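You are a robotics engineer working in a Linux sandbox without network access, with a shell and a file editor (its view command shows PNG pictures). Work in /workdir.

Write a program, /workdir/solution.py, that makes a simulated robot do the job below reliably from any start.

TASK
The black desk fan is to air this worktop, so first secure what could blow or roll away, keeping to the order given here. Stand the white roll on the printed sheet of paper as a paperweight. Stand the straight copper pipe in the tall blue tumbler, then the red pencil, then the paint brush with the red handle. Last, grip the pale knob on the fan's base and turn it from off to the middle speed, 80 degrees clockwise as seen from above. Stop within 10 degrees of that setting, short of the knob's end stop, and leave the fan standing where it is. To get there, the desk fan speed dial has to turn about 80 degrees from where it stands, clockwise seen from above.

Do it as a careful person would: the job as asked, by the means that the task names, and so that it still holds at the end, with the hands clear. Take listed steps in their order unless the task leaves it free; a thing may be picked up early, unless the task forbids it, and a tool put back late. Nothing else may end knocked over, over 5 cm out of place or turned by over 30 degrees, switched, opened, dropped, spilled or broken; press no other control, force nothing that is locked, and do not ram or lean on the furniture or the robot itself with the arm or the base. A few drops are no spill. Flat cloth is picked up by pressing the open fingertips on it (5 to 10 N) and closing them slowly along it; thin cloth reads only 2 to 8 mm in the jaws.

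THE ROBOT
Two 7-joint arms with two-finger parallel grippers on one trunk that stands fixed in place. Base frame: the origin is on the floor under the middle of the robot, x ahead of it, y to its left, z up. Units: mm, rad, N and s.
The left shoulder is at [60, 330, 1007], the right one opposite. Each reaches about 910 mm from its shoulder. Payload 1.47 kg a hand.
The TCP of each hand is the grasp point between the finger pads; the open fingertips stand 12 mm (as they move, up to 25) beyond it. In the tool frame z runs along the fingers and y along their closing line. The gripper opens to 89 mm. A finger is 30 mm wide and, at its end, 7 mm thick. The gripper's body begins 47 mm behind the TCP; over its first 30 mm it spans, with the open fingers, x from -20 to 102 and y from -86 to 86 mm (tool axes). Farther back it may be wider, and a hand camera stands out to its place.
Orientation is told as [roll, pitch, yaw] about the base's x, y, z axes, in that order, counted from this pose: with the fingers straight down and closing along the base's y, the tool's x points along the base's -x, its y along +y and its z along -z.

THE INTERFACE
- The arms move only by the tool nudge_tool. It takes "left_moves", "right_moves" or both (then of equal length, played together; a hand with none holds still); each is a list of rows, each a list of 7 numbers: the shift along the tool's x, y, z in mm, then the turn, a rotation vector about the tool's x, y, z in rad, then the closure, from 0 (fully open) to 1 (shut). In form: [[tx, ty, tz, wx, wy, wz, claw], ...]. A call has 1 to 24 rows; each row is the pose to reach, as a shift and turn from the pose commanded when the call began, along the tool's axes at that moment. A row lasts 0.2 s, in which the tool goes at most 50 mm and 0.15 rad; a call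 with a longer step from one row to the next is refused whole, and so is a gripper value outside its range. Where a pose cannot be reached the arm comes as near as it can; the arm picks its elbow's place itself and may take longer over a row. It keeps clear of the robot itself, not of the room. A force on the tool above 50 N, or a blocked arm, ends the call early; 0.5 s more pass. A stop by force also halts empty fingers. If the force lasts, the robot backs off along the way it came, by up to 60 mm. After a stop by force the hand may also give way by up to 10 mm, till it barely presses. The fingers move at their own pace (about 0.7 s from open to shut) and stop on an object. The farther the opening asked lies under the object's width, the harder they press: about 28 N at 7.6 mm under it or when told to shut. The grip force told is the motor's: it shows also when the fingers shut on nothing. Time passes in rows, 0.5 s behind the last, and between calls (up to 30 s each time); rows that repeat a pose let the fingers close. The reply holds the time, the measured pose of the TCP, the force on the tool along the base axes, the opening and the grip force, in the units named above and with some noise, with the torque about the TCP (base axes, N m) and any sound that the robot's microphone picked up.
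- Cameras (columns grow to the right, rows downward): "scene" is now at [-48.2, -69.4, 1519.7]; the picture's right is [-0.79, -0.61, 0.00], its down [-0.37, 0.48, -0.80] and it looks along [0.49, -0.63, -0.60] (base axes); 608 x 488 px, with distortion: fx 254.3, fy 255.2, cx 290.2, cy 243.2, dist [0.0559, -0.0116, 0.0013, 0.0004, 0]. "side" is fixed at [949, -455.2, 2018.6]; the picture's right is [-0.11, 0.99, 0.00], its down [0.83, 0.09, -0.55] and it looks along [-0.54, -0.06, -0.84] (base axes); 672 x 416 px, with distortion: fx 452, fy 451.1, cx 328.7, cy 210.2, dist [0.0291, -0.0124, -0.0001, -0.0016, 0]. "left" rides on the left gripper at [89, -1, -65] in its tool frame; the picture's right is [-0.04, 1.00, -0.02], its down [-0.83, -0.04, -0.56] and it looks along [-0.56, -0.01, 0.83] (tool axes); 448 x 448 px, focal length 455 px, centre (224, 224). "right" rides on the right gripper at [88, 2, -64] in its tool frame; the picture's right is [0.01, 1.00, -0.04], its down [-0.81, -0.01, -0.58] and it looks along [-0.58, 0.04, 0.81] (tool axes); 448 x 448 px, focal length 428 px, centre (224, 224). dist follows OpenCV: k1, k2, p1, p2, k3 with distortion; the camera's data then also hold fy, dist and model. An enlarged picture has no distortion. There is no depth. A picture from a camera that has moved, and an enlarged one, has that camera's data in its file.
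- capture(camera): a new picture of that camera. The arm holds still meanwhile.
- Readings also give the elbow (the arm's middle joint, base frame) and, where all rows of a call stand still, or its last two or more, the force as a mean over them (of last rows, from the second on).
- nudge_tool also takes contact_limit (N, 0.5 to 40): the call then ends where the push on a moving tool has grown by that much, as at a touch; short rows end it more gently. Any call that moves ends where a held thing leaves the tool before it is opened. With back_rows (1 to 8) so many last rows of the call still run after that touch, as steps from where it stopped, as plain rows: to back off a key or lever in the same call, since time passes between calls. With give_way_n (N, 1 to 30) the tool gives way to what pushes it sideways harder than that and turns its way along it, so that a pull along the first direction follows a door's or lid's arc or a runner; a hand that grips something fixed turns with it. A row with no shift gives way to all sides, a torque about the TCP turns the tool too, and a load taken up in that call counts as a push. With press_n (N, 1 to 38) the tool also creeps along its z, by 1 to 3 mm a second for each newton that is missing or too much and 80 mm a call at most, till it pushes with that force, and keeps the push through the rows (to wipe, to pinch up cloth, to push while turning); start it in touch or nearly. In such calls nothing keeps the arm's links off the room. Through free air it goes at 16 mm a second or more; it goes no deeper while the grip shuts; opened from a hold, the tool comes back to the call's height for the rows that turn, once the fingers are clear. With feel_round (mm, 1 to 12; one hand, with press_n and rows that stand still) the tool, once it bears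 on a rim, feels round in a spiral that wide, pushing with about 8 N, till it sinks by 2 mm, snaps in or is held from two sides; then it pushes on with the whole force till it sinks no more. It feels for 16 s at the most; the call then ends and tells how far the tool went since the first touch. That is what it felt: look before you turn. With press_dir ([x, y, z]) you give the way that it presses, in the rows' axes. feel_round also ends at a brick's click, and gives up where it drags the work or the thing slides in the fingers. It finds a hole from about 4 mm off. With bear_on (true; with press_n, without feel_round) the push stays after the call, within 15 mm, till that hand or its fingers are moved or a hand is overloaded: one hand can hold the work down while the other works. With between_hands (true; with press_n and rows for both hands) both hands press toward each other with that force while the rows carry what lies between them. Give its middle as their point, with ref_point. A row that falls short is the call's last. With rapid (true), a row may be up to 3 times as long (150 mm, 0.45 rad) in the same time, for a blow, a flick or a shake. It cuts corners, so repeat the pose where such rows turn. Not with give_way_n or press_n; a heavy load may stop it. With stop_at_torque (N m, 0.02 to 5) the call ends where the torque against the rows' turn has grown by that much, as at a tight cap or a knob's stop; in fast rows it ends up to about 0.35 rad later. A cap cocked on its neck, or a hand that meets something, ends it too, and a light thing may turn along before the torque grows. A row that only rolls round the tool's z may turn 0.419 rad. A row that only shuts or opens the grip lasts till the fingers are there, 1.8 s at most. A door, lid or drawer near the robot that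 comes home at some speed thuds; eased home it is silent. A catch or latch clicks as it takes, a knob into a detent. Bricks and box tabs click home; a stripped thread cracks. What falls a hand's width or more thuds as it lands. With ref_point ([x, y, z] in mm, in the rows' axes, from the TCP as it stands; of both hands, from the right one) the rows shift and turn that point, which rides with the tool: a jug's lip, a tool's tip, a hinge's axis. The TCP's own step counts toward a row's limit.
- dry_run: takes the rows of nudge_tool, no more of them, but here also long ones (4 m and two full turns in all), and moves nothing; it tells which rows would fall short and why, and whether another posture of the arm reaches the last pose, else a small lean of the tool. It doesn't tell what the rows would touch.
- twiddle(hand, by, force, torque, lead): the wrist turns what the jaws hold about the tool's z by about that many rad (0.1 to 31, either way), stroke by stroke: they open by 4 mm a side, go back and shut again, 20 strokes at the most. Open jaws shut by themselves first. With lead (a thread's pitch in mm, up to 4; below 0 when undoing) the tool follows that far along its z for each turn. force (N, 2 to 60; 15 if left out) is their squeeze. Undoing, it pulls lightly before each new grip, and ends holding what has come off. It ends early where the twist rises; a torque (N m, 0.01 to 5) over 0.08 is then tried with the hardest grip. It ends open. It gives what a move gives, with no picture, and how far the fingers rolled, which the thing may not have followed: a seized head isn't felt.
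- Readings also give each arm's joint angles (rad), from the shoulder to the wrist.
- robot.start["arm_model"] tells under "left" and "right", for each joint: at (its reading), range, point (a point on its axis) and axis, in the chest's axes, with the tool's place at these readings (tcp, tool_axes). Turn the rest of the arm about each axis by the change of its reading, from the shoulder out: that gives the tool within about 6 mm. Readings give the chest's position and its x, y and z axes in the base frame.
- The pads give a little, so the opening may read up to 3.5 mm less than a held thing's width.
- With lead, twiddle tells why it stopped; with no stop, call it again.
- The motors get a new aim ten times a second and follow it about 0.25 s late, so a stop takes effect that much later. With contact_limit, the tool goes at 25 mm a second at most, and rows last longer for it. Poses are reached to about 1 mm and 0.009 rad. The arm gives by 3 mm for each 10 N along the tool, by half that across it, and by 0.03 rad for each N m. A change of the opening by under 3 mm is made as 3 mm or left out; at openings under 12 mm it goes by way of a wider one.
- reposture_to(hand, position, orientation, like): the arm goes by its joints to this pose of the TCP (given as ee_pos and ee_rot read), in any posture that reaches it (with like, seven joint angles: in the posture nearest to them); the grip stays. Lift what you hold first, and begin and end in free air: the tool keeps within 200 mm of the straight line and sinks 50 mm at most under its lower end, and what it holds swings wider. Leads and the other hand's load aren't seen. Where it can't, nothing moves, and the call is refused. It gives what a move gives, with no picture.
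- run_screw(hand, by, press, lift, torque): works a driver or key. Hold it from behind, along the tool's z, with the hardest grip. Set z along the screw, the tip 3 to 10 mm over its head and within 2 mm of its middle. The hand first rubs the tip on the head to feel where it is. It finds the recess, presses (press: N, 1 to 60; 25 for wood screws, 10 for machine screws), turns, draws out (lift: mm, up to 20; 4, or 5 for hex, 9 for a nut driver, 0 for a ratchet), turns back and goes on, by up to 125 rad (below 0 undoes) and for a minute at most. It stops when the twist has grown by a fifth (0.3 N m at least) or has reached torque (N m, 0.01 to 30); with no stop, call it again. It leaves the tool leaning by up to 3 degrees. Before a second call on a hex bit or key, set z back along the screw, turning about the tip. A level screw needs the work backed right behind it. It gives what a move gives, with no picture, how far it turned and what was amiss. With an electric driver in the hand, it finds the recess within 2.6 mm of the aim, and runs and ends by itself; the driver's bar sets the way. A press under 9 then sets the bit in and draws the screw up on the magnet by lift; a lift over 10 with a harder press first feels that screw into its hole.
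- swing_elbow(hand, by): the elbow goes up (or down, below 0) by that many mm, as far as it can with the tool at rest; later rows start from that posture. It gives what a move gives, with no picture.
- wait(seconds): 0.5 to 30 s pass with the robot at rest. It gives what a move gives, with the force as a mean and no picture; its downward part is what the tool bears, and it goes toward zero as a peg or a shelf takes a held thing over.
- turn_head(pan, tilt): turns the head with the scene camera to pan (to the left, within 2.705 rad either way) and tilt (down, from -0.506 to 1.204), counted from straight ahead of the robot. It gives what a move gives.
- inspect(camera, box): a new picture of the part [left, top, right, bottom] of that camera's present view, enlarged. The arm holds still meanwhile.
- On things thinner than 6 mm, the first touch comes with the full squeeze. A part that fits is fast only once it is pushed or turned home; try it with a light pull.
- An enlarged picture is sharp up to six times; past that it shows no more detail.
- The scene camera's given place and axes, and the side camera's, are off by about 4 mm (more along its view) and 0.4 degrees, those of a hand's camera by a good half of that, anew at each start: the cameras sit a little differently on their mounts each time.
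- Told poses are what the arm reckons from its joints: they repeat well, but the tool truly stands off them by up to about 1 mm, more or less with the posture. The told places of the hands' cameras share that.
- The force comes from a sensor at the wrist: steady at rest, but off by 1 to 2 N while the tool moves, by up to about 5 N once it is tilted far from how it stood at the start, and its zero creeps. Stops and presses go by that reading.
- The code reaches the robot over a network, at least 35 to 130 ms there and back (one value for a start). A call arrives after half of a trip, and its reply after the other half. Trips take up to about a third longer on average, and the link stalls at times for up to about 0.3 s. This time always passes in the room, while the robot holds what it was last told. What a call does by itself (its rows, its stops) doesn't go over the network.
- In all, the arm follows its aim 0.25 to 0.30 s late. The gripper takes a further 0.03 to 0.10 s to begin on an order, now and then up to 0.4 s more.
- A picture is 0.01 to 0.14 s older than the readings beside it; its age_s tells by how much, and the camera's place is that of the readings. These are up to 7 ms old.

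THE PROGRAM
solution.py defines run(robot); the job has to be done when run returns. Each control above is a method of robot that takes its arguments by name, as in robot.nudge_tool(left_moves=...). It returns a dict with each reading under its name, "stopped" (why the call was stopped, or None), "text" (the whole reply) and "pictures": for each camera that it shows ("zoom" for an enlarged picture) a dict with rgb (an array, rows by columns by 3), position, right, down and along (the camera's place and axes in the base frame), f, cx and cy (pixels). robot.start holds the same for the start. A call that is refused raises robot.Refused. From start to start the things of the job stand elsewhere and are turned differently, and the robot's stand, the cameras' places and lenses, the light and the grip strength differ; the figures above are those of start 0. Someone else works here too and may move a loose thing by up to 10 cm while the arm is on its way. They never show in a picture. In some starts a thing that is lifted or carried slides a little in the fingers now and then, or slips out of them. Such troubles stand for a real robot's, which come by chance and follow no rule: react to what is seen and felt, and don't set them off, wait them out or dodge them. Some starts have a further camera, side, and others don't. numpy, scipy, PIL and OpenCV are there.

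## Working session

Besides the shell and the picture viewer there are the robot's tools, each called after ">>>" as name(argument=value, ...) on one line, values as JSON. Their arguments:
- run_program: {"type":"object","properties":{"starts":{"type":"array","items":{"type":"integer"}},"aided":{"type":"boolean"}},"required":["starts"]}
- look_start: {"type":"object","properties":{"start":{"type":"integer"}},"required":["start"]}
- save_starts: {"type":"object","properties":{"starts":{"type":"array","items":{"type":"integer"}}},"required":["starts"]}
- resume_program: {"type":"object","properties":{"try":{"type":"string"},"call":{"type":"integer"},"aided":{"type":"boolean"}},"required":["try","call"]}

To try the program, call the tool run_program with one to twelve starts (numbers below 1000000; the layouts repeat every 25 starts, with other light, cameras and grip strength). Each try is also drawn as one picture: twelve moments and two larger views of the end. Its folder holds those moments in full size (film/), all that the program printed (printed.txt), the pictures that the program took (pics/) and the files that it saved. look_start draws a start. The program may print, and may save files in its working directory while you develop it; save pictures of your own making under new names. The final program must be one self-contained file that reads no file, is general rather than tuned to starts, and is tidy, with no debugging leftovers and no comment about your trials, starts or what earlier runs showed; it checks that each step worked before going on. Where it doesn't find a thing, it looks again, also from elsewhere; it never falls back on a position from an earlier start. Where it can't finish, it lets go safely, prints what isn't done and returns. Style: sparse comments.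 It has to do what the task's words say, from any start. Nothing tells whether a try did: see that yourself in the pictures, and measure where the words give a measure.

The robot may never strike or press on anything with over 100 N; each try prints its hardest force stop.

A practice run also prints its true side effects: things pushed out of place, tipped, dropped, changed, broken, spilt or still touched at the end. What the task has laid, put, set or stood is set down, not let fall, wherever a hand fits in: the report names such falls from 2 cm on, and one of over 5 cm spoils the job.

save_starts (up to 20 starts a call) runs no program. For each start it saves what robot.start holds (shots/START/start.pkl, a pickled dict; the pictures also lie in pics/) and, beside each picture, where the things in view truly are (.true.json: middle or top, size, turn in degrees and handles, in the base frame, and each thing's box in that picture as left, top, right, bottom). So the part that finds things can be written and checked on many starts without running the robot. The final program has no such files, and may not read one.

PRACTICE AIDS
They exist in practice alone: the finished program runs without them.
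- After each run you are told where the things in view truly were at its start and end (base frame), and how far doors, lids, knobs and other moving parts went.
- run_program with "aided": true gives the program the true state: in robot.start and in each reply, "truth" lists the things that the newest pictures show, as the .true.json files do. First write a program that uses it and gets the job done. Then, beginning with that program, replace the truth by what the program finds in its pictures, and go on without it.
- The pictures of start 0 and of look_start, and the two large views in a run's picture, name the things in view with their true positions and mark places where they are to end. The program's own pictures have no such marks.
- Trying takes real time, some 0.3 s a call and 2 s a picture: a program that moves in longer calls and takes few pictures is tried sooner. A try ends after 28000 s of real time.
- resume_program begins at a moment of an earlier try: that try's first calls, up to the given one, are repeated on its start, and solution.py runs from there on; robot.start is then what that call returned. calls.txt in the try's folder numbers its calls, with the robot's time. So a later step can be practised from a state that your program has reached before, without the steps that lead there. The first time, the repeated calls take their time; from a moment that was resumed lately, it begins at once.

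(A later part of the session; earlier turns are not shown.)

>>> run_program(starts=[570,571,572,573,574,575,576,577,578,579,580,581])

```text
start 570: the program ran to its end; ended at 595 s after 376 calls; force stops 0; side effects: none; picture: runs/062_start570/film.png
truly, at the start (base frame, mm): masking film roll middle [548.0, 810.0, 1015.0], turned -127.0 degrees; delivery note middle [756.0, 493.0, 962.0], its own corners [[622.0, 523.0, 962.0], [683.0, 377.0, 962.0], [889.0, 463.0, 962.0], [829.0, 609.0, 962.0]], 100% lying open; copper pipe offcut middle [243.0, 563.0, 970.0], turned 111.0 degrees; tall tumbler middle [578.0, 237.0, 1058.0], turned -103.0 degrees; carpenters pencil middle [401.0, 364.0, 966.0], turned -173.0 degrees; paint brush middle [505.0, 666.0, 971.0], turned 130.0 degrees; desk fan speed dial middle [757.0, 64.0, 1012.0], turned to 0.0 degrees (shut 0.0, open 120.0)
truly, at the end (base frame, mm): masking film roll middle [755.0, 493.0, 1015.0], turned 173.0 degrees; delivery note middle [756.0, 493.0, 962.0], its own corners [[622.0, 523.0, 962.0], [683.0, 377.0, 962.0], [889.0, 464.0, 962.0], [829.0, 609.0, 962.0]], 100% lying open; copper pipe offcut middle [587.0, 231.0, 1030.0], turned 81.0 degrees; tall tumbler middle [578.0, 237.0, 1058.0], turned -103.0 degrees; carpenters pencil middle [554.0, 243.0, 1033.0], turned 164.0 degrees; paint brush middle [580.0, 249.0, 1084.0], turned -53.0 degrees; desk fan speed dial middle [757.0, 63.0, 1012.0], turned to 81.3 degrees (shut 0.0, open 120.0)
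truly, parts that move: desk fan speed dial turns from 0 (shut) to 120 (open) degrees: 0 at the start, 0 to 81.3 on the way, 81.3 at the end; desk fan vanes turns from 0 (shut) to 180 (open) degrees: 0 at the start, 0 to 231325 on the way, 231325 at the end

start 571: the program ran to its end; ended at 562 s after 371 calls; force stops 0; side effects: none; picture: runs/062_start571/film.png
truly, at the start (base frame, mm): masking film roll middle [560.0, 845.0, 1021.0], turned 54.0 degrees; delivery note middle [727.0, 516.0, 969.0], its own corners [[591.0, 541.0, 969.0], [657.0, 396.0, 969.0], [862.0, 490.0, 969.0], [796.0, 635.0, 969.0]], 100% lying open; copper pipe offcut middle [237.0, 602.0, 977.0], turned 153.0 degrees; tall tumbler middle [512.0, 240.0, 1066.0], turned 144.0 degrees; carpenters pencil middle [367.0, 448.0, 973.0], turned 153.0 degrees; paint brush middle [492.0, 625.0, 978.0], turned -127.0 degrees; desk fan speed dial middle [793.0, 72.0, 1020.0], turned to 0.0 degrees (shut 0.0, open 120.0)
truly, at the end (base frame, mm): masking film roll middle [728.0, 515.0, 1021.0], turned -38.0 degrees; delivery note middle [727.0, 515.0, 969.0], its own corners [[591.0, 540.0, 969.0], [658.0, 396.0, 969.0], [863.0, 491.0, 969.0], [796.0, 635.0, 969.0]], 100% lying open; copper pipe offcut middle [522.0, 220.0, 1038.0], turned 119.0 degrees; tall tumbler middle [512.0, 240.0, 1066.0], turned 144.0 degrees; carpenters pencil middle [535.0, 255.0, 1041.0], turned -177.0 degrees; paint brush middle [514.0, 232.0, 1091.0], turned -50.0 degrees; desk fan speed dial middle [795.0, 72.0, 1020.0], turned to 80.8 degrees (shut 0.0, open 120.0)
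truly, parts that move: desk fan speed dial turns from 0 (shut) to 120 (open) degrees: 0 at the start, 0 to 80.8 on the way, 80.8 at the end; shallow glass cupboard door turns from 0 (shut) to 100 (open) degrees: 0 at the start, 0 to 0 on the way, 0 at the end; desk fan vanes turns from 0 (shut) to 180 (open) degrees: 0 at the start, 0 to 195069 on the way, 195069 at the end

start 572: the program ran to its end; ended at 511 s after 317 calls; force stops 0; side effects: none; picture: runs/062_start572/film.png
truly, at the start (base frame, mm): masking film roll middle [700.0, -878.0, 952.0], turned -11.0 degrees; delivery note middle [421.0, -1048.0, 905.0], its own corners [[436.0, -920.0, 905.0], [306.0, -992.0, 905.0], [407.0, -1176.0, 905.0], [537.0, -1104.0, 905.0]], 100% lying open; copper pipe offcut middle [303.0, -845.0, 912.0], turned 38.0 degrees; tall tumbler middle [161.0, -881.0, 995.0], turned 134.0 degrees; carpenters pencil middle [420.0, -577.0, 908.0], turned 106.0 degrees; paint brush middle [545.0, -861.0, 913.0], turned 135.0 degrees; desk fan speed dial middle [10.0, -1135.0, 952.0], turned to 0.0 degrees (shut 0.0, open 120.0)
truly, at the end (base frame, mm): masking film roll middle [421.0, -1048.0, 953.0], turned -99.0 degrees; delivery note middle [422.0, -1049.0, 905.0], its own corners [[437.0, -922.0, 905.0], [307.0, -991.0, 905.0], [406.0, -1177.0, 905.0], [536.0, -1107.0, 905.0]], 100% lying open; copper pipe offcut middle [149.0, -894.0, 969.0], turned -138.0 degrees; tall tumbler middle [161.0, -881.0, 995.0], turned 134.0 degrees; carpenters pencil middle [166.0, -896.0, 971.0], turned -138.0 degrees; paint brush middle [163.0, -881.0, 1017.0], turned -100.0 degrees; desk fan speed dial middle [10.0, -1135.0, 952.0], turned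 to 80.3 degrees (shut 0.0, open 120.0)
truly, parts that move: desk fan speed dial turns from 0 (shut) to 120 (open) degrees: 0 at the start, 0 to 80.3 on the way, 80.3 at the end; desk fan vanes turns from 0 (shut) to 180 (open) degrees: 0 at the start, 0 to 139074 on the way, 139074 at the end; outer curved door turns from 0 (shut) to 80 (open) degrees: 0 at the start, 0 to 0 on the way, 0 at the end; shallow glass cupboard door turns from 0 (shut) to 100 (open) degrees: 18.2 at the start, 18.2 to 18.2 on the way, 18.2 at the end

start 573: the program ran to its end; ended at 657 s after 463 calls; force stops 0; side effects: none; picture: runs/062_start573/film.png
truly, at the start (base frame, mm): masking film roll middle [844.0, 366.0, 1004.0], turned -64.0 degrees; delivery note middle [810.0, 21.0, 954.0], its own corners [[724.0, 127.0, 953.0], [682.0, -24.0, 953.0], [896.0, -84.0, 954.0], [939.0, 67.0, 953.0]], 100% lying open; copper pipe offcut middle [685.0, 170.0, 961.0], turned 28.0 degrees; tall tumbler middle [529.0, 50.0, 1049.0], turned -46.0 degrees; carpenters pencil middle [545.0, 254.0, 957.0], turned -134.0 degrees; paint brush middle [777.0, 251.0, 962.0], turned -178.0 degrees; desk fan speed dial middle [586.0, -259.0, 1003.0], turned to 0.0 degrees (shut 0.0, open 120.0); desk fan vanes middle [604.0, -284.0, 1234.0], turned to 0.0 degrees (shut 0.0, open 180.0)
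truly, at the end (base frame, mm): masking film roll middle [811.0, 21.0, 1005.0], turned -154.0 degrees; delivery note middle [811.0, 21.0, 953.0], its own corners [[725.0, 127.0, 953.0], [682.0, -24.0, 953.0], [896.0, -85.0, 954.0], [939.0, 66.0, 953.0]], 100% lying open; copper pipe offcut middle [533.0, 40.0, 1021.0], turned -95.0 degrees; tall tumbler middle [529.0, 50.0, 1049.0], turned -46.0 degrees; carpenters pencil middle [554.0, 55.0, 1024.0], turned 2.0 degrees; paint brush middle [524.0, 63.0, 1074.0], turned -87.0 degrees; desk fan speed dial middle [585.0, -260.0, 1003.0], turned to 79.1 degrees (shut 0.0, open 120.0)
truly, parts that move: desk fan speed dial turns from 0 (shut) to 120 (open) degrees: 0 at the start, 0 to 79.1 on the way, 79.1 at the end; desk fan vanes turns from 0 (shut) to 180 (open) degrees: 0 at the start, 0 to 109134 on the way, 109134 at the end

start 574: the program ran to its end; ended at 661 s after 429 calls; force stops 0; side effects: none; picture: runs/062_start574/film.png
truly, at the start (base frame, mm): masking film roll middle [772.0, 350.0, 984.0], turned -109.0 degrees; delivery note middle [801.0, 2.0, 934.0], its own corners [[723.0, 110.0, 934.0], [673.0, -35.0, 934.0], [879.0, -106.0, 934.0], [929.0, 39.0, 934.0]], 100% lying open; copper pipe offcut middle [651.0, 350.0, 941.0], turned -15.0 degrees; tall tumbler middle [496.0, 116.0, 1027.0], turned -169.0 degrees; carpenters pencil middle [482.0, 216.0, 938.0], turned -8.0 degrees; paint brush middle [738.0, 207.0, 943.0], turned 160.0 degrees; desk fan speed dial middle [554.0, -274.0, 983.0], turned to 0.0 degrees (shut 0.0, open 120.0); desk fan vanes middle [578.0, -291.0, 1209.0], turned to 0.0 degrees (shut 0.0, open 180.0); drink shaker lid middle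 [638.0, 542.0, 1128.0], turned 127.0 degrees
truly, at the end (base frame, mm): masking film roll middle [825.0, -8.0, 985.0], turned 160.0 degrees; delivery note middle [800.0, 2.0, 934.0], its own corners [[723.0, 110.0, 934.0], [672.0, -35.0, 934.0], [878.0, -106.0, 934.0], [928.0, 39.0, 934.0]], 100% lying open; copper pipe offcut middle [502.0, 124.0, 1001.0], turned -63.0 degrees; tall tumbler middle [496.0, 116.0, 1027.0], turned -169.0 degrees; carpenters pencil middle [482.0, 125.0, 999.0], turned -130.0 degrees; paint brush middle [496.0, 110.0, 1052.0], turned 98.0 degrees; desk fan speed dial middle [553.0, -275.0, 983.0], turned to 80.8 degrees (shut 0.0, open 120.0)
truly, parts that move: desk fan speed dial turns from 0 (shut) to 120 (open) degrees: 0 at the start, 0 to 80.8 on the way, 80.8 at the end; desk fan vanes turns from 0 (shut) to 180 (open) degrees: 0 at the start, 0 to 69053.4 on the way, 69053.4 at the end; shallow glass cupboard door turns from 0 (shut) to 100 (open) degrees: 0 at the start, 0 to 0 on the way, 0 at the end; shallow china cupboard door turns from 0 (shut) to 100 (open) degrees: 0 at the start, 0 to 0 on the way, 0 at the end; outer curved door turns from 0 (shut) to 80 (open) degrees: 0 at the start, 0 to 0 on the way, 0 at the end

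start 575: the program ran to its end; ended at 520 s after 345 calls; force stops 0; side effects: none; picture: runs/062_start575/film.png
truly, at the start (base frame, mm): masking film roll middle [611.0, -704.0, 925.0], turned 55.0 degrees; delivery note middle [476.0, -1012.0, 877.0], its own corners [[488.0, -888.0, 876.0], [363.0, -959.0, 876.0], [464.0, -1137.0, 877.0], [590.0, -1065.0, 876.0]], 100% lying open; copper pipe offcut middle [508.0, -554.0, 883.0], turned 60.0 degrees; tall tumbler middle [284.0, -940.0, 964.0], turned -14.0 degrees; carpenters pencil middle [385.0, -666.0, 880.0], turned 172.0 degrees; paint brush middle [629.0, -831.0, 884.0], turned -39.0 degrees; desk fan speed dial middle [102.0, -1070.0, 922.0], turned to 0.0 degrees (shut 0.0, open 120.0)
truly, at the end (base frame, mm): masking film roll middle [476.0, -1010.0, 925.0], turned -66.0 degrees; delivery note middle [476.0, -1012.0, 877.0], its own corners [[487.0, -888.0, 876.0], [362.0, -960.0, 876.0], [465.0, -1137.0, 877.0], [590.0, -1065.0, 876.0]], 100% lying open; copper pipe offcut middle [287.0, -954.0, 939.0], turned 132.0 degrees; tall tumbler middle [284.0, -940.0, 964.0], turned -14.0 degrees; carpenters pencil middle [300.0, -940.0, 939.0], turned -67.0 degrees; paint brush middle [285.0, -940.0, 986.0], turned -40.0 degrees; desk fan speed dial middle [102.0, -1070.0, 922.0], turned to 80.1 degrees (shut 0.0, open 120.0)
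truly, parts that move: desk fan speed dial turns from 0 (shut) to 120 (open) degrees: 0 at the start, 0 to 80.1 on the way, 80.1 at the end; desk fan vanes turns from 0 (shut) to 180 (open) degrees: 0 at the start, 0 to 114131 on the way, 114131 at the end; shallow glass cupboard door turns from 0 (shut) to 100 (open) degrees: 0 at the start, 0 to 0 on the way, 0 at the end; outer curved door turns from 0 (shut) to 80 (open) degrees: 0 at the start, 0 to 0 on the way, 0 at the end; shallow china cupboard door turns from 0 (shut) to 100 (open) degrees: 19.4 at the start, 19.4 to 19.4 on the way, 19.4 at the end

start 576: the program ran to its end; ended at 600 s after 374 calls; force stops 0; side effects: none; picture: runs/062_start576/film.png
truly, at the start (base frame, mm): masking film roll middle [593.0, 777.0, 983.0], turned 106.0 degrees; delivery note middle [783.0, 496.0, 934.0], its own corners [[652.0, 522.0, 933.0], [715.0, 382.0, 933.0], [914.0, 471.0, 934.0], [851.0, 611.0, 933.0]], 100% lying open; copper pipe offcut middle [311.0, 577.0, 941.0], turned -156.0 degrees; tall tumbler middle [563.0, 253.0, 1027.0], turned -137.0 degrees; carpenters pencil middle [450.0, 435.0, 937.0], turned 83.0 degrees; paint brush middle [609.0, 646.0, 942.0], turned -136.0 degrees; desk fan speed dial middle [811.0, 71.0, 982.0], turned to 0.0 degrees (shut 0.0, open 120.0)
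truly, at the end (base frame, mm): masking film roll middle [782.0, 498.0, 983.0], turned 17.0 degrees; delivery note middle [783.0, 496.0, 934.0], its own corners [[652.0, 523.0, 933.0], [714.0, 382.0, 933.0], [914.0, 470.0, 934.0], [852.0, 611.0, 933.0]], 100% lying open; copper pipe offcut middle [565.0, 270.0, 1000.0], turned 129.0 degrees; tall tumbler middle [563.0, 253.0, 1027.0], turned -137.0 degrees; carpenters pencil middle [553.0, 248.0, 997.0], turned -67.0 degrees; paint brush middle [563.0, 253.0, 1049.0], turned 140.0 degrees; desk fan speed dial middle [810.0, 70.0, 982.0], turned to 79.9 degrees (shut 0.0, open 120.0)
truly, parts that move: desk fan speed dial turns from 0 (shut) to 120 (open) degrees: 0 at the start, 0 to 79.9 on the way, 79.9 at the end; desk fan vanes turns from 0 (shut) to 180 (open) degrees: 0 at the start, 0 to 169254 on the way, 169254 at the end; shallow glass cupboard door turns from 0 (shut) to 100 (open) degrees: 0 at the start, 0 to 0 on the way, 0 at the end

start 577: the program ran to its end; ended at 643 s after 428 calls; force stops 0; side effects: none; picture: runs/062_start577/film.png
truly, at the start (base frame, mm): masking film roll middle [423.0, 774.0, 1000.0], turned -128.0 degrees; delivery note middle [734.0, 540.0, 950.0], its own corners [[600.0, 560.0, 950.0], [670.0, 420.0, 950.0], [869.0, 520.0, 950.0], [798.0, 660.0, 950.0]], 100% lying open; copper pipe offcut middle [477.0, 468.0, 957.0], turned -21.0 degrees; tall tumbler middle [300.0, 536.0, 1045.0], turned -173.0 degrees; carpenters pencil middle [573.0, 563.0, 953.0], turned 38.0 degrees; paint brush middle [534.0, 752.0, 958.0], turned 36.0 degrees; desk fan speed dial middle [769.0, 140.0, 1000.0], turned to 0.0 degrees (shut 0.0,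 open 120.0)
truly, at the end (base frame, mm): masking film roll middle [736.0, 541.0, 1001.0], turned 143.0 degrees; delivery note middle [734.0, 540.0, 950.0], its own corners [[600.0, 559.0, 950.0], [671.0, 419.0, 950.0], [869.0, 521.0, 950.0], [797.0, 660.0, 950.0]], 100% lying open; copper pipe offcut middle [310.0, 531.0, 1017.0], turned -32.0 degrees; tall tumbler middle [300.0, 536.0, 1045.0], turned -173.0 degrees; carpenters pencil middle [310.0, 552.0, 1018.0], turned 126.0 degrees; paint brush middle [302.0, 535.0, 1069.0], turned 1.0 degrees; desk fan speed dial middle [769.0, 140.0, 1000.0], turned to 79.9 degrees (shut 0.0, open 120.0)
truly, parts that move: desk fan speed dial turns from 0 (shut) to 120 (open) degrees: 0 at the start, 0 to 79.9 on the way, 79.9 at the end; desk fan vanes turns from 0 (shut) to 180 (open) degrees: 0 at the start, 0 to 134897 on the way, 134897 at the end; shallow glass cupboard door turns from 0 (shut) to 100 (open) degrees: 0 at the start, 0 to 0 on the way, 0 at the end

start 578: the program ran to its end; ended at 623 s after 382 calls; force stops 0; side effects: none; picture: runs/062_start578/film.png
truly, at the start (base frame, mm): masking film roll middle [827.0, 254.0, 907.0], turned 51.0 degrees; delivery note middle [808.0, -92.0, 860.0], its own corners [[734.0, 6.0, 860.0], [690.0, -129.0, 860.0], [883.0, -191.0, 860.0], [926.0, -55.0, 860.0]], 100% lying open; copper pipe offcut middle [570.0, 186.0, 867.0], turned 5.0 degrees; tall tumbler middle [537.0, 96.0, 946.0], turned -163.0 degrees; carpenters pencil middle [488.0, -63.0, 863.0], turned 150.0 degrees; paint brush middle [780.0, 118.0, 868.0], turned -178.0 degrees; desk fan speed dial middle [567.0, -385.0, 905.0], turned to 0.0 degrees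 (shut 0.0, open 120.0); desk fan vanes middle [594.0, -381.0, 1115.0], turned to 0.0 degrees (shut 0.0, open 180.0); desk fan middle [634.0, -374.0, 1052.0], turned -81.0 degrees
truly, at the end (base frame, mm): masking film roll middle [785.0, -84.0, 907.0], turned -41.0 degrees; delivery note middle [808.0, -92.0, 860.0], its own corners [[734.0, 7.0, 860.0], [690.0, -129.0, 860.0], [882.0, -191.0, 860.0], [926.0, -56.0, 860.0]], 100% lying open; copper pipe offcut middle [540.0, 78.0, 922.0], turned 60.0 degrees; tall tumbler middle [537.0, 96.0, 946.0], turned -163.0 degrees; carpenters pencil middle [528.0, 93.0, 921.0], turned -124.0 degrees; paint brush middle [537.0, 96.0, 968.0], turned -123.0 degrees; desk fan speed dial middle [568.0, -387.0, 905.0], turned to 80.2 degrees (shut 0.0, open 120.0)
truly, parts that move: desk fan speed dial turns from 0 (shut) to 120 (open) degrees: 0 at the start, 0 to 80.2 on the way, 80.2 at the end; desk fan vanes turns from 0 (shut) to 180 (open) degrees: 0 at the start, 0 to 107676 on the way, 107676 at the end; shallow glass cupboard door turns from 0 (shut) to 100 (open) degrees: 0 at the start, 0 to 0 on the way, 0 at the end; outer curved door turns from 0 (shut) to 80 (open) degrees: 0 at the start, 0 to 0 on the way, 0 at the end; shallow china cupboard door turns from 0 (shut) to 100 (open) degrees: 0 at the start, 0 to 0 on the way, 0 at the end

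start 579: the program ran to its end; ended at 613 s after 420 calls; force stops 0; side effects: none; picture: runs/062_start579/film.png
truly, at the start (base frame, mm): masking film roll middle [871.0, -252.0, 882.0], turned 5.0 degrees; delivery note middle [875.0, -578.0, 838.0], its own corners [[818.0, -473.0, 838.0], [756.0, -596.0, 838.0], [931.0, -684.0, 838.0], [993.0, -560.0, 838.0]], 100% lying open; copper pipe offcut middle [652.0, -345.0, 844.0], turned -63.0 degrees; tall tumbler middle [674.0, -633.0, 921.0], turned 89.0 degrees; carpenters pencil middle [601.0, -456.0, 841.0], turned -109.0 degrees; paint brush middle [890.0, -358.0, 845.0], turned 171.0 degrees; desk fan speed dial middle [602.0, -852.0, 882.0], turned to 0.0 degrees (shut 0.0, open 120.0)
truly, at the end (base frame, mm): masking film roll middle [881.0, -584.0, 882.0], turned -88.0 degrees; delivery note middle [873.0, -575.0, 838.0], its own corners [[822.0, -467.0, 838.0], [754.0, -586.0, 838.0], [924.0, -683.0, 838.0], [992.0, -563.0, 838.0]], 100% lying open; copper pipe offcut middle [669.0, -621.0, 896.0], turned -93.0 degrees; tall tumbler middle [673.0, -628.0, 921.0], turned 86.0 degrees; carpenters pencil middle [690.0, -624.0, 897.0], turned -68.0 degrees; paint brush middle [669.0, -632.0, 943.0], turned 137.0 degrees; desk fan speed dial middle [602.0, -851.0, 882.0], turned to 78.6 degrees (shut 0.0, open 120.0)
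truly, parts that move: desk fan speed dial turns from 0 (shut) to 120 (open) degrees: 0 at the start, 0 to 78.7 on the way, 78.6 at the end; desk fan vanes turns from 0 (shut) to 180 (open) degrees: 0 at the start, 0 to 157978 on the way, 157978 at the end; shallow glass cupboard door turns from 0 (shut) to 100 (open) degrees: 0 at the start, 0 to 0 on the way, 0 at the end; outer curved door turns from 0 (shut) to 80 (open) degrees: 15.3 at the start, 15.3 to 15.3 on the way, 15.3 at the end; shallow china cupboard door turns from 0 (shut) to 100 (open) degrees: 18.8 at the start, 18.8 to 18.8 on the way, 18.8 at the end

start 580: the program ran to its end; ended at 528 s after 341 calls; force stops 0; side effects: none; picture: runs/062_start580/film.png
truly, at the start (base frame, mm): masking film roll middle [710.0, 886.0, 922.0], turned 78.0 degrees; delivery note middle [766.0, 554.0, 875.0], its own corners [[686.0, 649.0, 875.0], [650.0, 511.0, 875.0], [845.0, 459.0, 875.0], [882.0, 597.0, 875.0]], 100% lying open; copper pipe offcut middle [535.0, 650.0, 882.0], turned -68.0 degrees; tall tumbler middle [543.0, 513.0, 962.0], turned -176.0 degrees; carpenters pencil middle [442.0, 690.0, 878.0], turned 129.0 degrees; paint brush middle [728.0, 763.0, 883.0], turned -175.0 degrees; desk fan speed dial middle [563.0, 217.0, 921.0], turned to 0.0 degrees (shut 0.0, open 120.0); desk fan vanes middle [585.0, 234.0, 1130.0], turned to 0.0 degrees (shut 0.0, open 180.0); desk fan middle [617.0, 258.0, 1067.0], turned -52.0 degrees
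truly, at the end (base frame, mm): masking film roll middle [765.0, 555.0, 922.0], turned -9.0 degrees; delivery note middle [766.0, 554.0, 875.0], its own corners [[686.0, 649.0, 875.0], [650.0, 511.0, 875.0], [845.0, 459.0, 875.0], [882.0, 597.0, 875.0]], 100% lying open; copper pipe offcut middle [548.0, 501.0, 937.0], turned -69.0 degrees; tall tumbler middle [543.0, 513.0, 962.0], turned -176.0 degrees; carpenters pencil middle [561.0, 527.0, 940.0], turned 112.0 degrees; paint brush middle [534.0, 518.0, 985.0], turned -42.0 degrees; desk fan speed dial middle [564.0, 216.0, 921.0], turned to 80.7 degrees (shut 0.0, open 120.0)
truly, parts that move: desk fan speed dial turns from 0 (shut) to 120 (open) degrees: 0 at the start, 0 to 80.7 on the way, 80.7 at the end; desk fan vanes turns from 0 (shut) to 180 (open) degrees: 0 at the start, 0 to 80899.6 on the way, 80899.6 at the end; outer curved door turns from 0 (shut) to 80 (open) degrees: 0 at the start, 0 to 0 on the way, 0 at the end; shallow china cupboard door turns from 0 (shut) to 100 (open) degrees: 0 at the start, 0 to 0 on the way, 0 at the end; shallow glass cupboard door turns from 0 (shut) to 100 (open) degrees: 19.2 at the start, 19.2 to 19.2 on the way, 19.2 at the end

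start 581: the program ran to its end; ended at 626 s after 390 calls; force stops 0; side effects: none; picture: runs/062_start581/film.png
truly, at the start (base frame, mm): masking film roll middle [692.0, -634.0, 970.0], turned -61.0 degrees; delivery note middle [447.0, -887.0, 922.0], its own corners [[481.0, -759.0, 922.0], [338.0, -813.0, 922.0], [413.0, -1015.0, 922.0], [556.0, -962.0, 922.0]], 100% lying open; copper pipe offcut middle [397.0, -577.0, 929.0], turned -53.0 degrees; tall tumbler middle [260.0, -686.0, 1015.0], turned 4.0 degrees; carpenters pencil middle [428.0, -453.0, 926.0], turned 7.0 degrees; paint brush middle [604.0, -694.0, 931.0], turned -43.0 degrees; desk fan speed dial middle [96.0, -872.0, 971.0], turned to 0.0 degrees (shut 0.0, open 120.0); desk fan vanes middle [94.0, -902.0, 1195.0], turned to 0.0 degrees (shut 0.0, open 180.0); desk fan middle [92.0, -944.0, 1127.0], turned 177.0 degrees
truly, at the end (base frame, mm): masking film roll middle [446.0, -888.0, 971.0], turned 178.0 degrees; delivery note middle [447.0, -887.0, 922.0], its own corners [[475.0, -758.0, 922.0], [335.0, -817.0, 922.0], [419.0, -1016.0, 922.0], [559.0, -957.0, 922.0]], 100% lying open; copper pipe offcut middle [270.0, -674.0, 988.0], turned -96.0 degrees; tall tumbler middle [260.0, -686.0, 1015.0], turned 4.0 degrees; carpenters pencil middle [263.0, -696.0, 986.0], turned -154.0 degrees; paint brush middle [259.0, -689.0, 1039.0], turned -23.0 degrees; desk fan speed dial middle [94.0, -872.0, 971.0], turned to 80.4 degrees (shut 0.0, open 120.0)
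truly, parts that move: desk fan speed dial turns from 0 (shut) to 120 (open) degrees: 0 at the start, 0 to 80.4 on the way, 80.4 at the end; desk fan vanes turns from 0 (shut) to 180 (open) degrees: 0 at the start, 0 to 207002 on the way, 207002 at the end
```

```bash
cd /workdir; cmp solution.py runs/062_start581/solution.py && echo same; cat runs/062_*/printed.txt | wc -c; python - <<'E'
import re,glob
for f in sorted(glob.glob('runs/062_*/calls.txt')):
    R=[l.split() for l in open(f)]; s=''.join(r[3][0] for r in R); t=[float(r[1]) for r in R]; out=[]
    for m in re.finditer(r'cnc(n+)(r+)(n*c?)',s):
        k=m.start(3); out.append(f"{m.start(1)+1}:{len(m.group(1))}n{len(m.group(2))}r>{m.group(3)}@{k+1}({t[k]-t[k-1]:.1f})")
    print(f[14:17],' '.join(out))
from PIL import Image,ImageDraw
W=Image.new('RGB',(4*400,3*321))
for i,d in enumerate(sorted(glob.glob('runs/062_*'))):
    im=Image.open(sorted(glob.glob(d+'/film/*.png'))[-1]).convert('RGB').resize((400,321),Image.LANCZOS); ImageDraw.Draw(im).text((3,3),d[-3:],fill=(255,255,0)); W.paste(im,(i%4*400,i//4*321))
W.save('/tmp/m.png')
E
```

```text
same
0
570 80:1n4r>nnnn@85(1.8) 118:3n3r>nnnn@124(2.6) 155:5n12r>nnc@172(5.5) 197:5n14r>nnc@216(5.5) 242:5n5r>nnnnc@252(5.7)
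571 83:1n6r>nnnn@90(1.9) 127:3n3r>nnn@133(2.4) 163:5n4r>nnc@172(5.5) 192:5n9r>nnc@206(5.5) 236:5n4r>nnc@245(5.4)
572 54:1n3r>nnn@58(1.8) 102:3n8r>nnnn@113(2.6) 146:5n10r>nnc@161(5.4) 183:5n10r>nnc@198(6.2) 220:5n8r>nnnnnc@233(5.4)
573 166:3n8r>nnnn@177(2.7) 248:5n6r>nnc@259(5.4) 302:5n12r>nnc@319(5.4) 340:5n5r>nnc@350(5.4)
574 101:1n8r>nnn@110(1.8) 170:3n7r>nnnn@180(3.5) 238:5n17r>nnc@260(5.5) 288:5n8r>nnc@301(5.4) 328:5n10r>nnc@343(5.4)
575 66:1n4r>nnnn@71(2.1) 102:3n8r>nnnn@113(2.6) 155:5n4r>nnc@164(5.5) 187:5n7r>nnc@199(6.2) 220:5n3r>nnnn@228(2.7) 245:5n7r>nnnnnc@257(5.5)
576 82:1n12r>nnn@95(1.9) 128:3n8r>nnnn@139(2.7) 183:5n9r>nnc@197(5.5) 222:5n7r>nnc@234(6.3) 255:5n8r>nnc@268(5.5)
577 95:1n3r>nnnn@99(1.9) 130:3n8r>nnnn@141(2.6) 200:5n6r>nnc@211(5.5) 237:5n14r>nnc@256(5.5) 282:5n12r>nnc@299(5.5)
578 159:3n7r>nnnn@169(2.9) 208:5n15r>nnc@228(5.6) 253:5n5r>nnc@263(5.5) 289:5n6r>nnc@300(5.5)
579 66:1n9r>nnn@76(2.6) 107:3n10r>nnn@120(2.6) 156:5n5r>nnc@166(5.4) 186:5n9r>nnc@200(5.6) 310:5n8r>nnnnnnnnc@323(5.4)
580 83:1n4r>nnn@88(2.0) 134:3n8r>nnnn@145(2.6) 195:5n6r>nnc@206(5.4) 225:5n11r>nnc@241(5.4) 261:5n4r>nnc@270(6.2)
581 79:1n10r>nnn@90(2.8) 157:3n13r>nnnn@173(2.6) 205:5n10r>nnc@220(5.5) 240:5n10r>nnc@255(5.5) 278:5n10r>nnc@293(5.5)
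```

View /tmp/m.png

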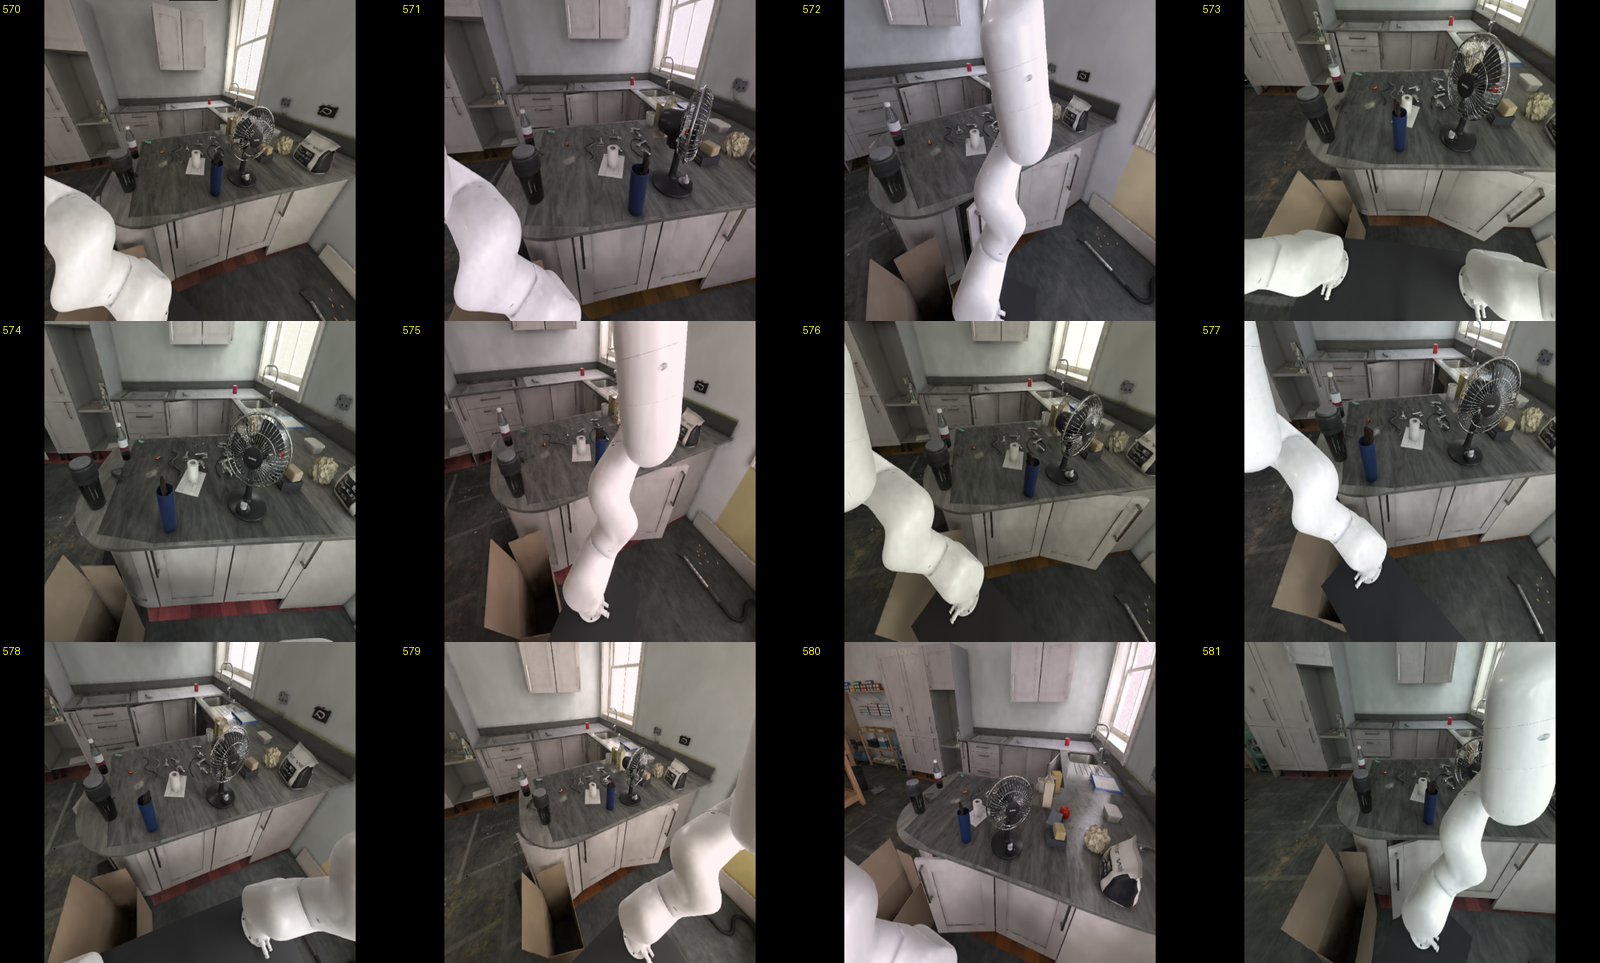

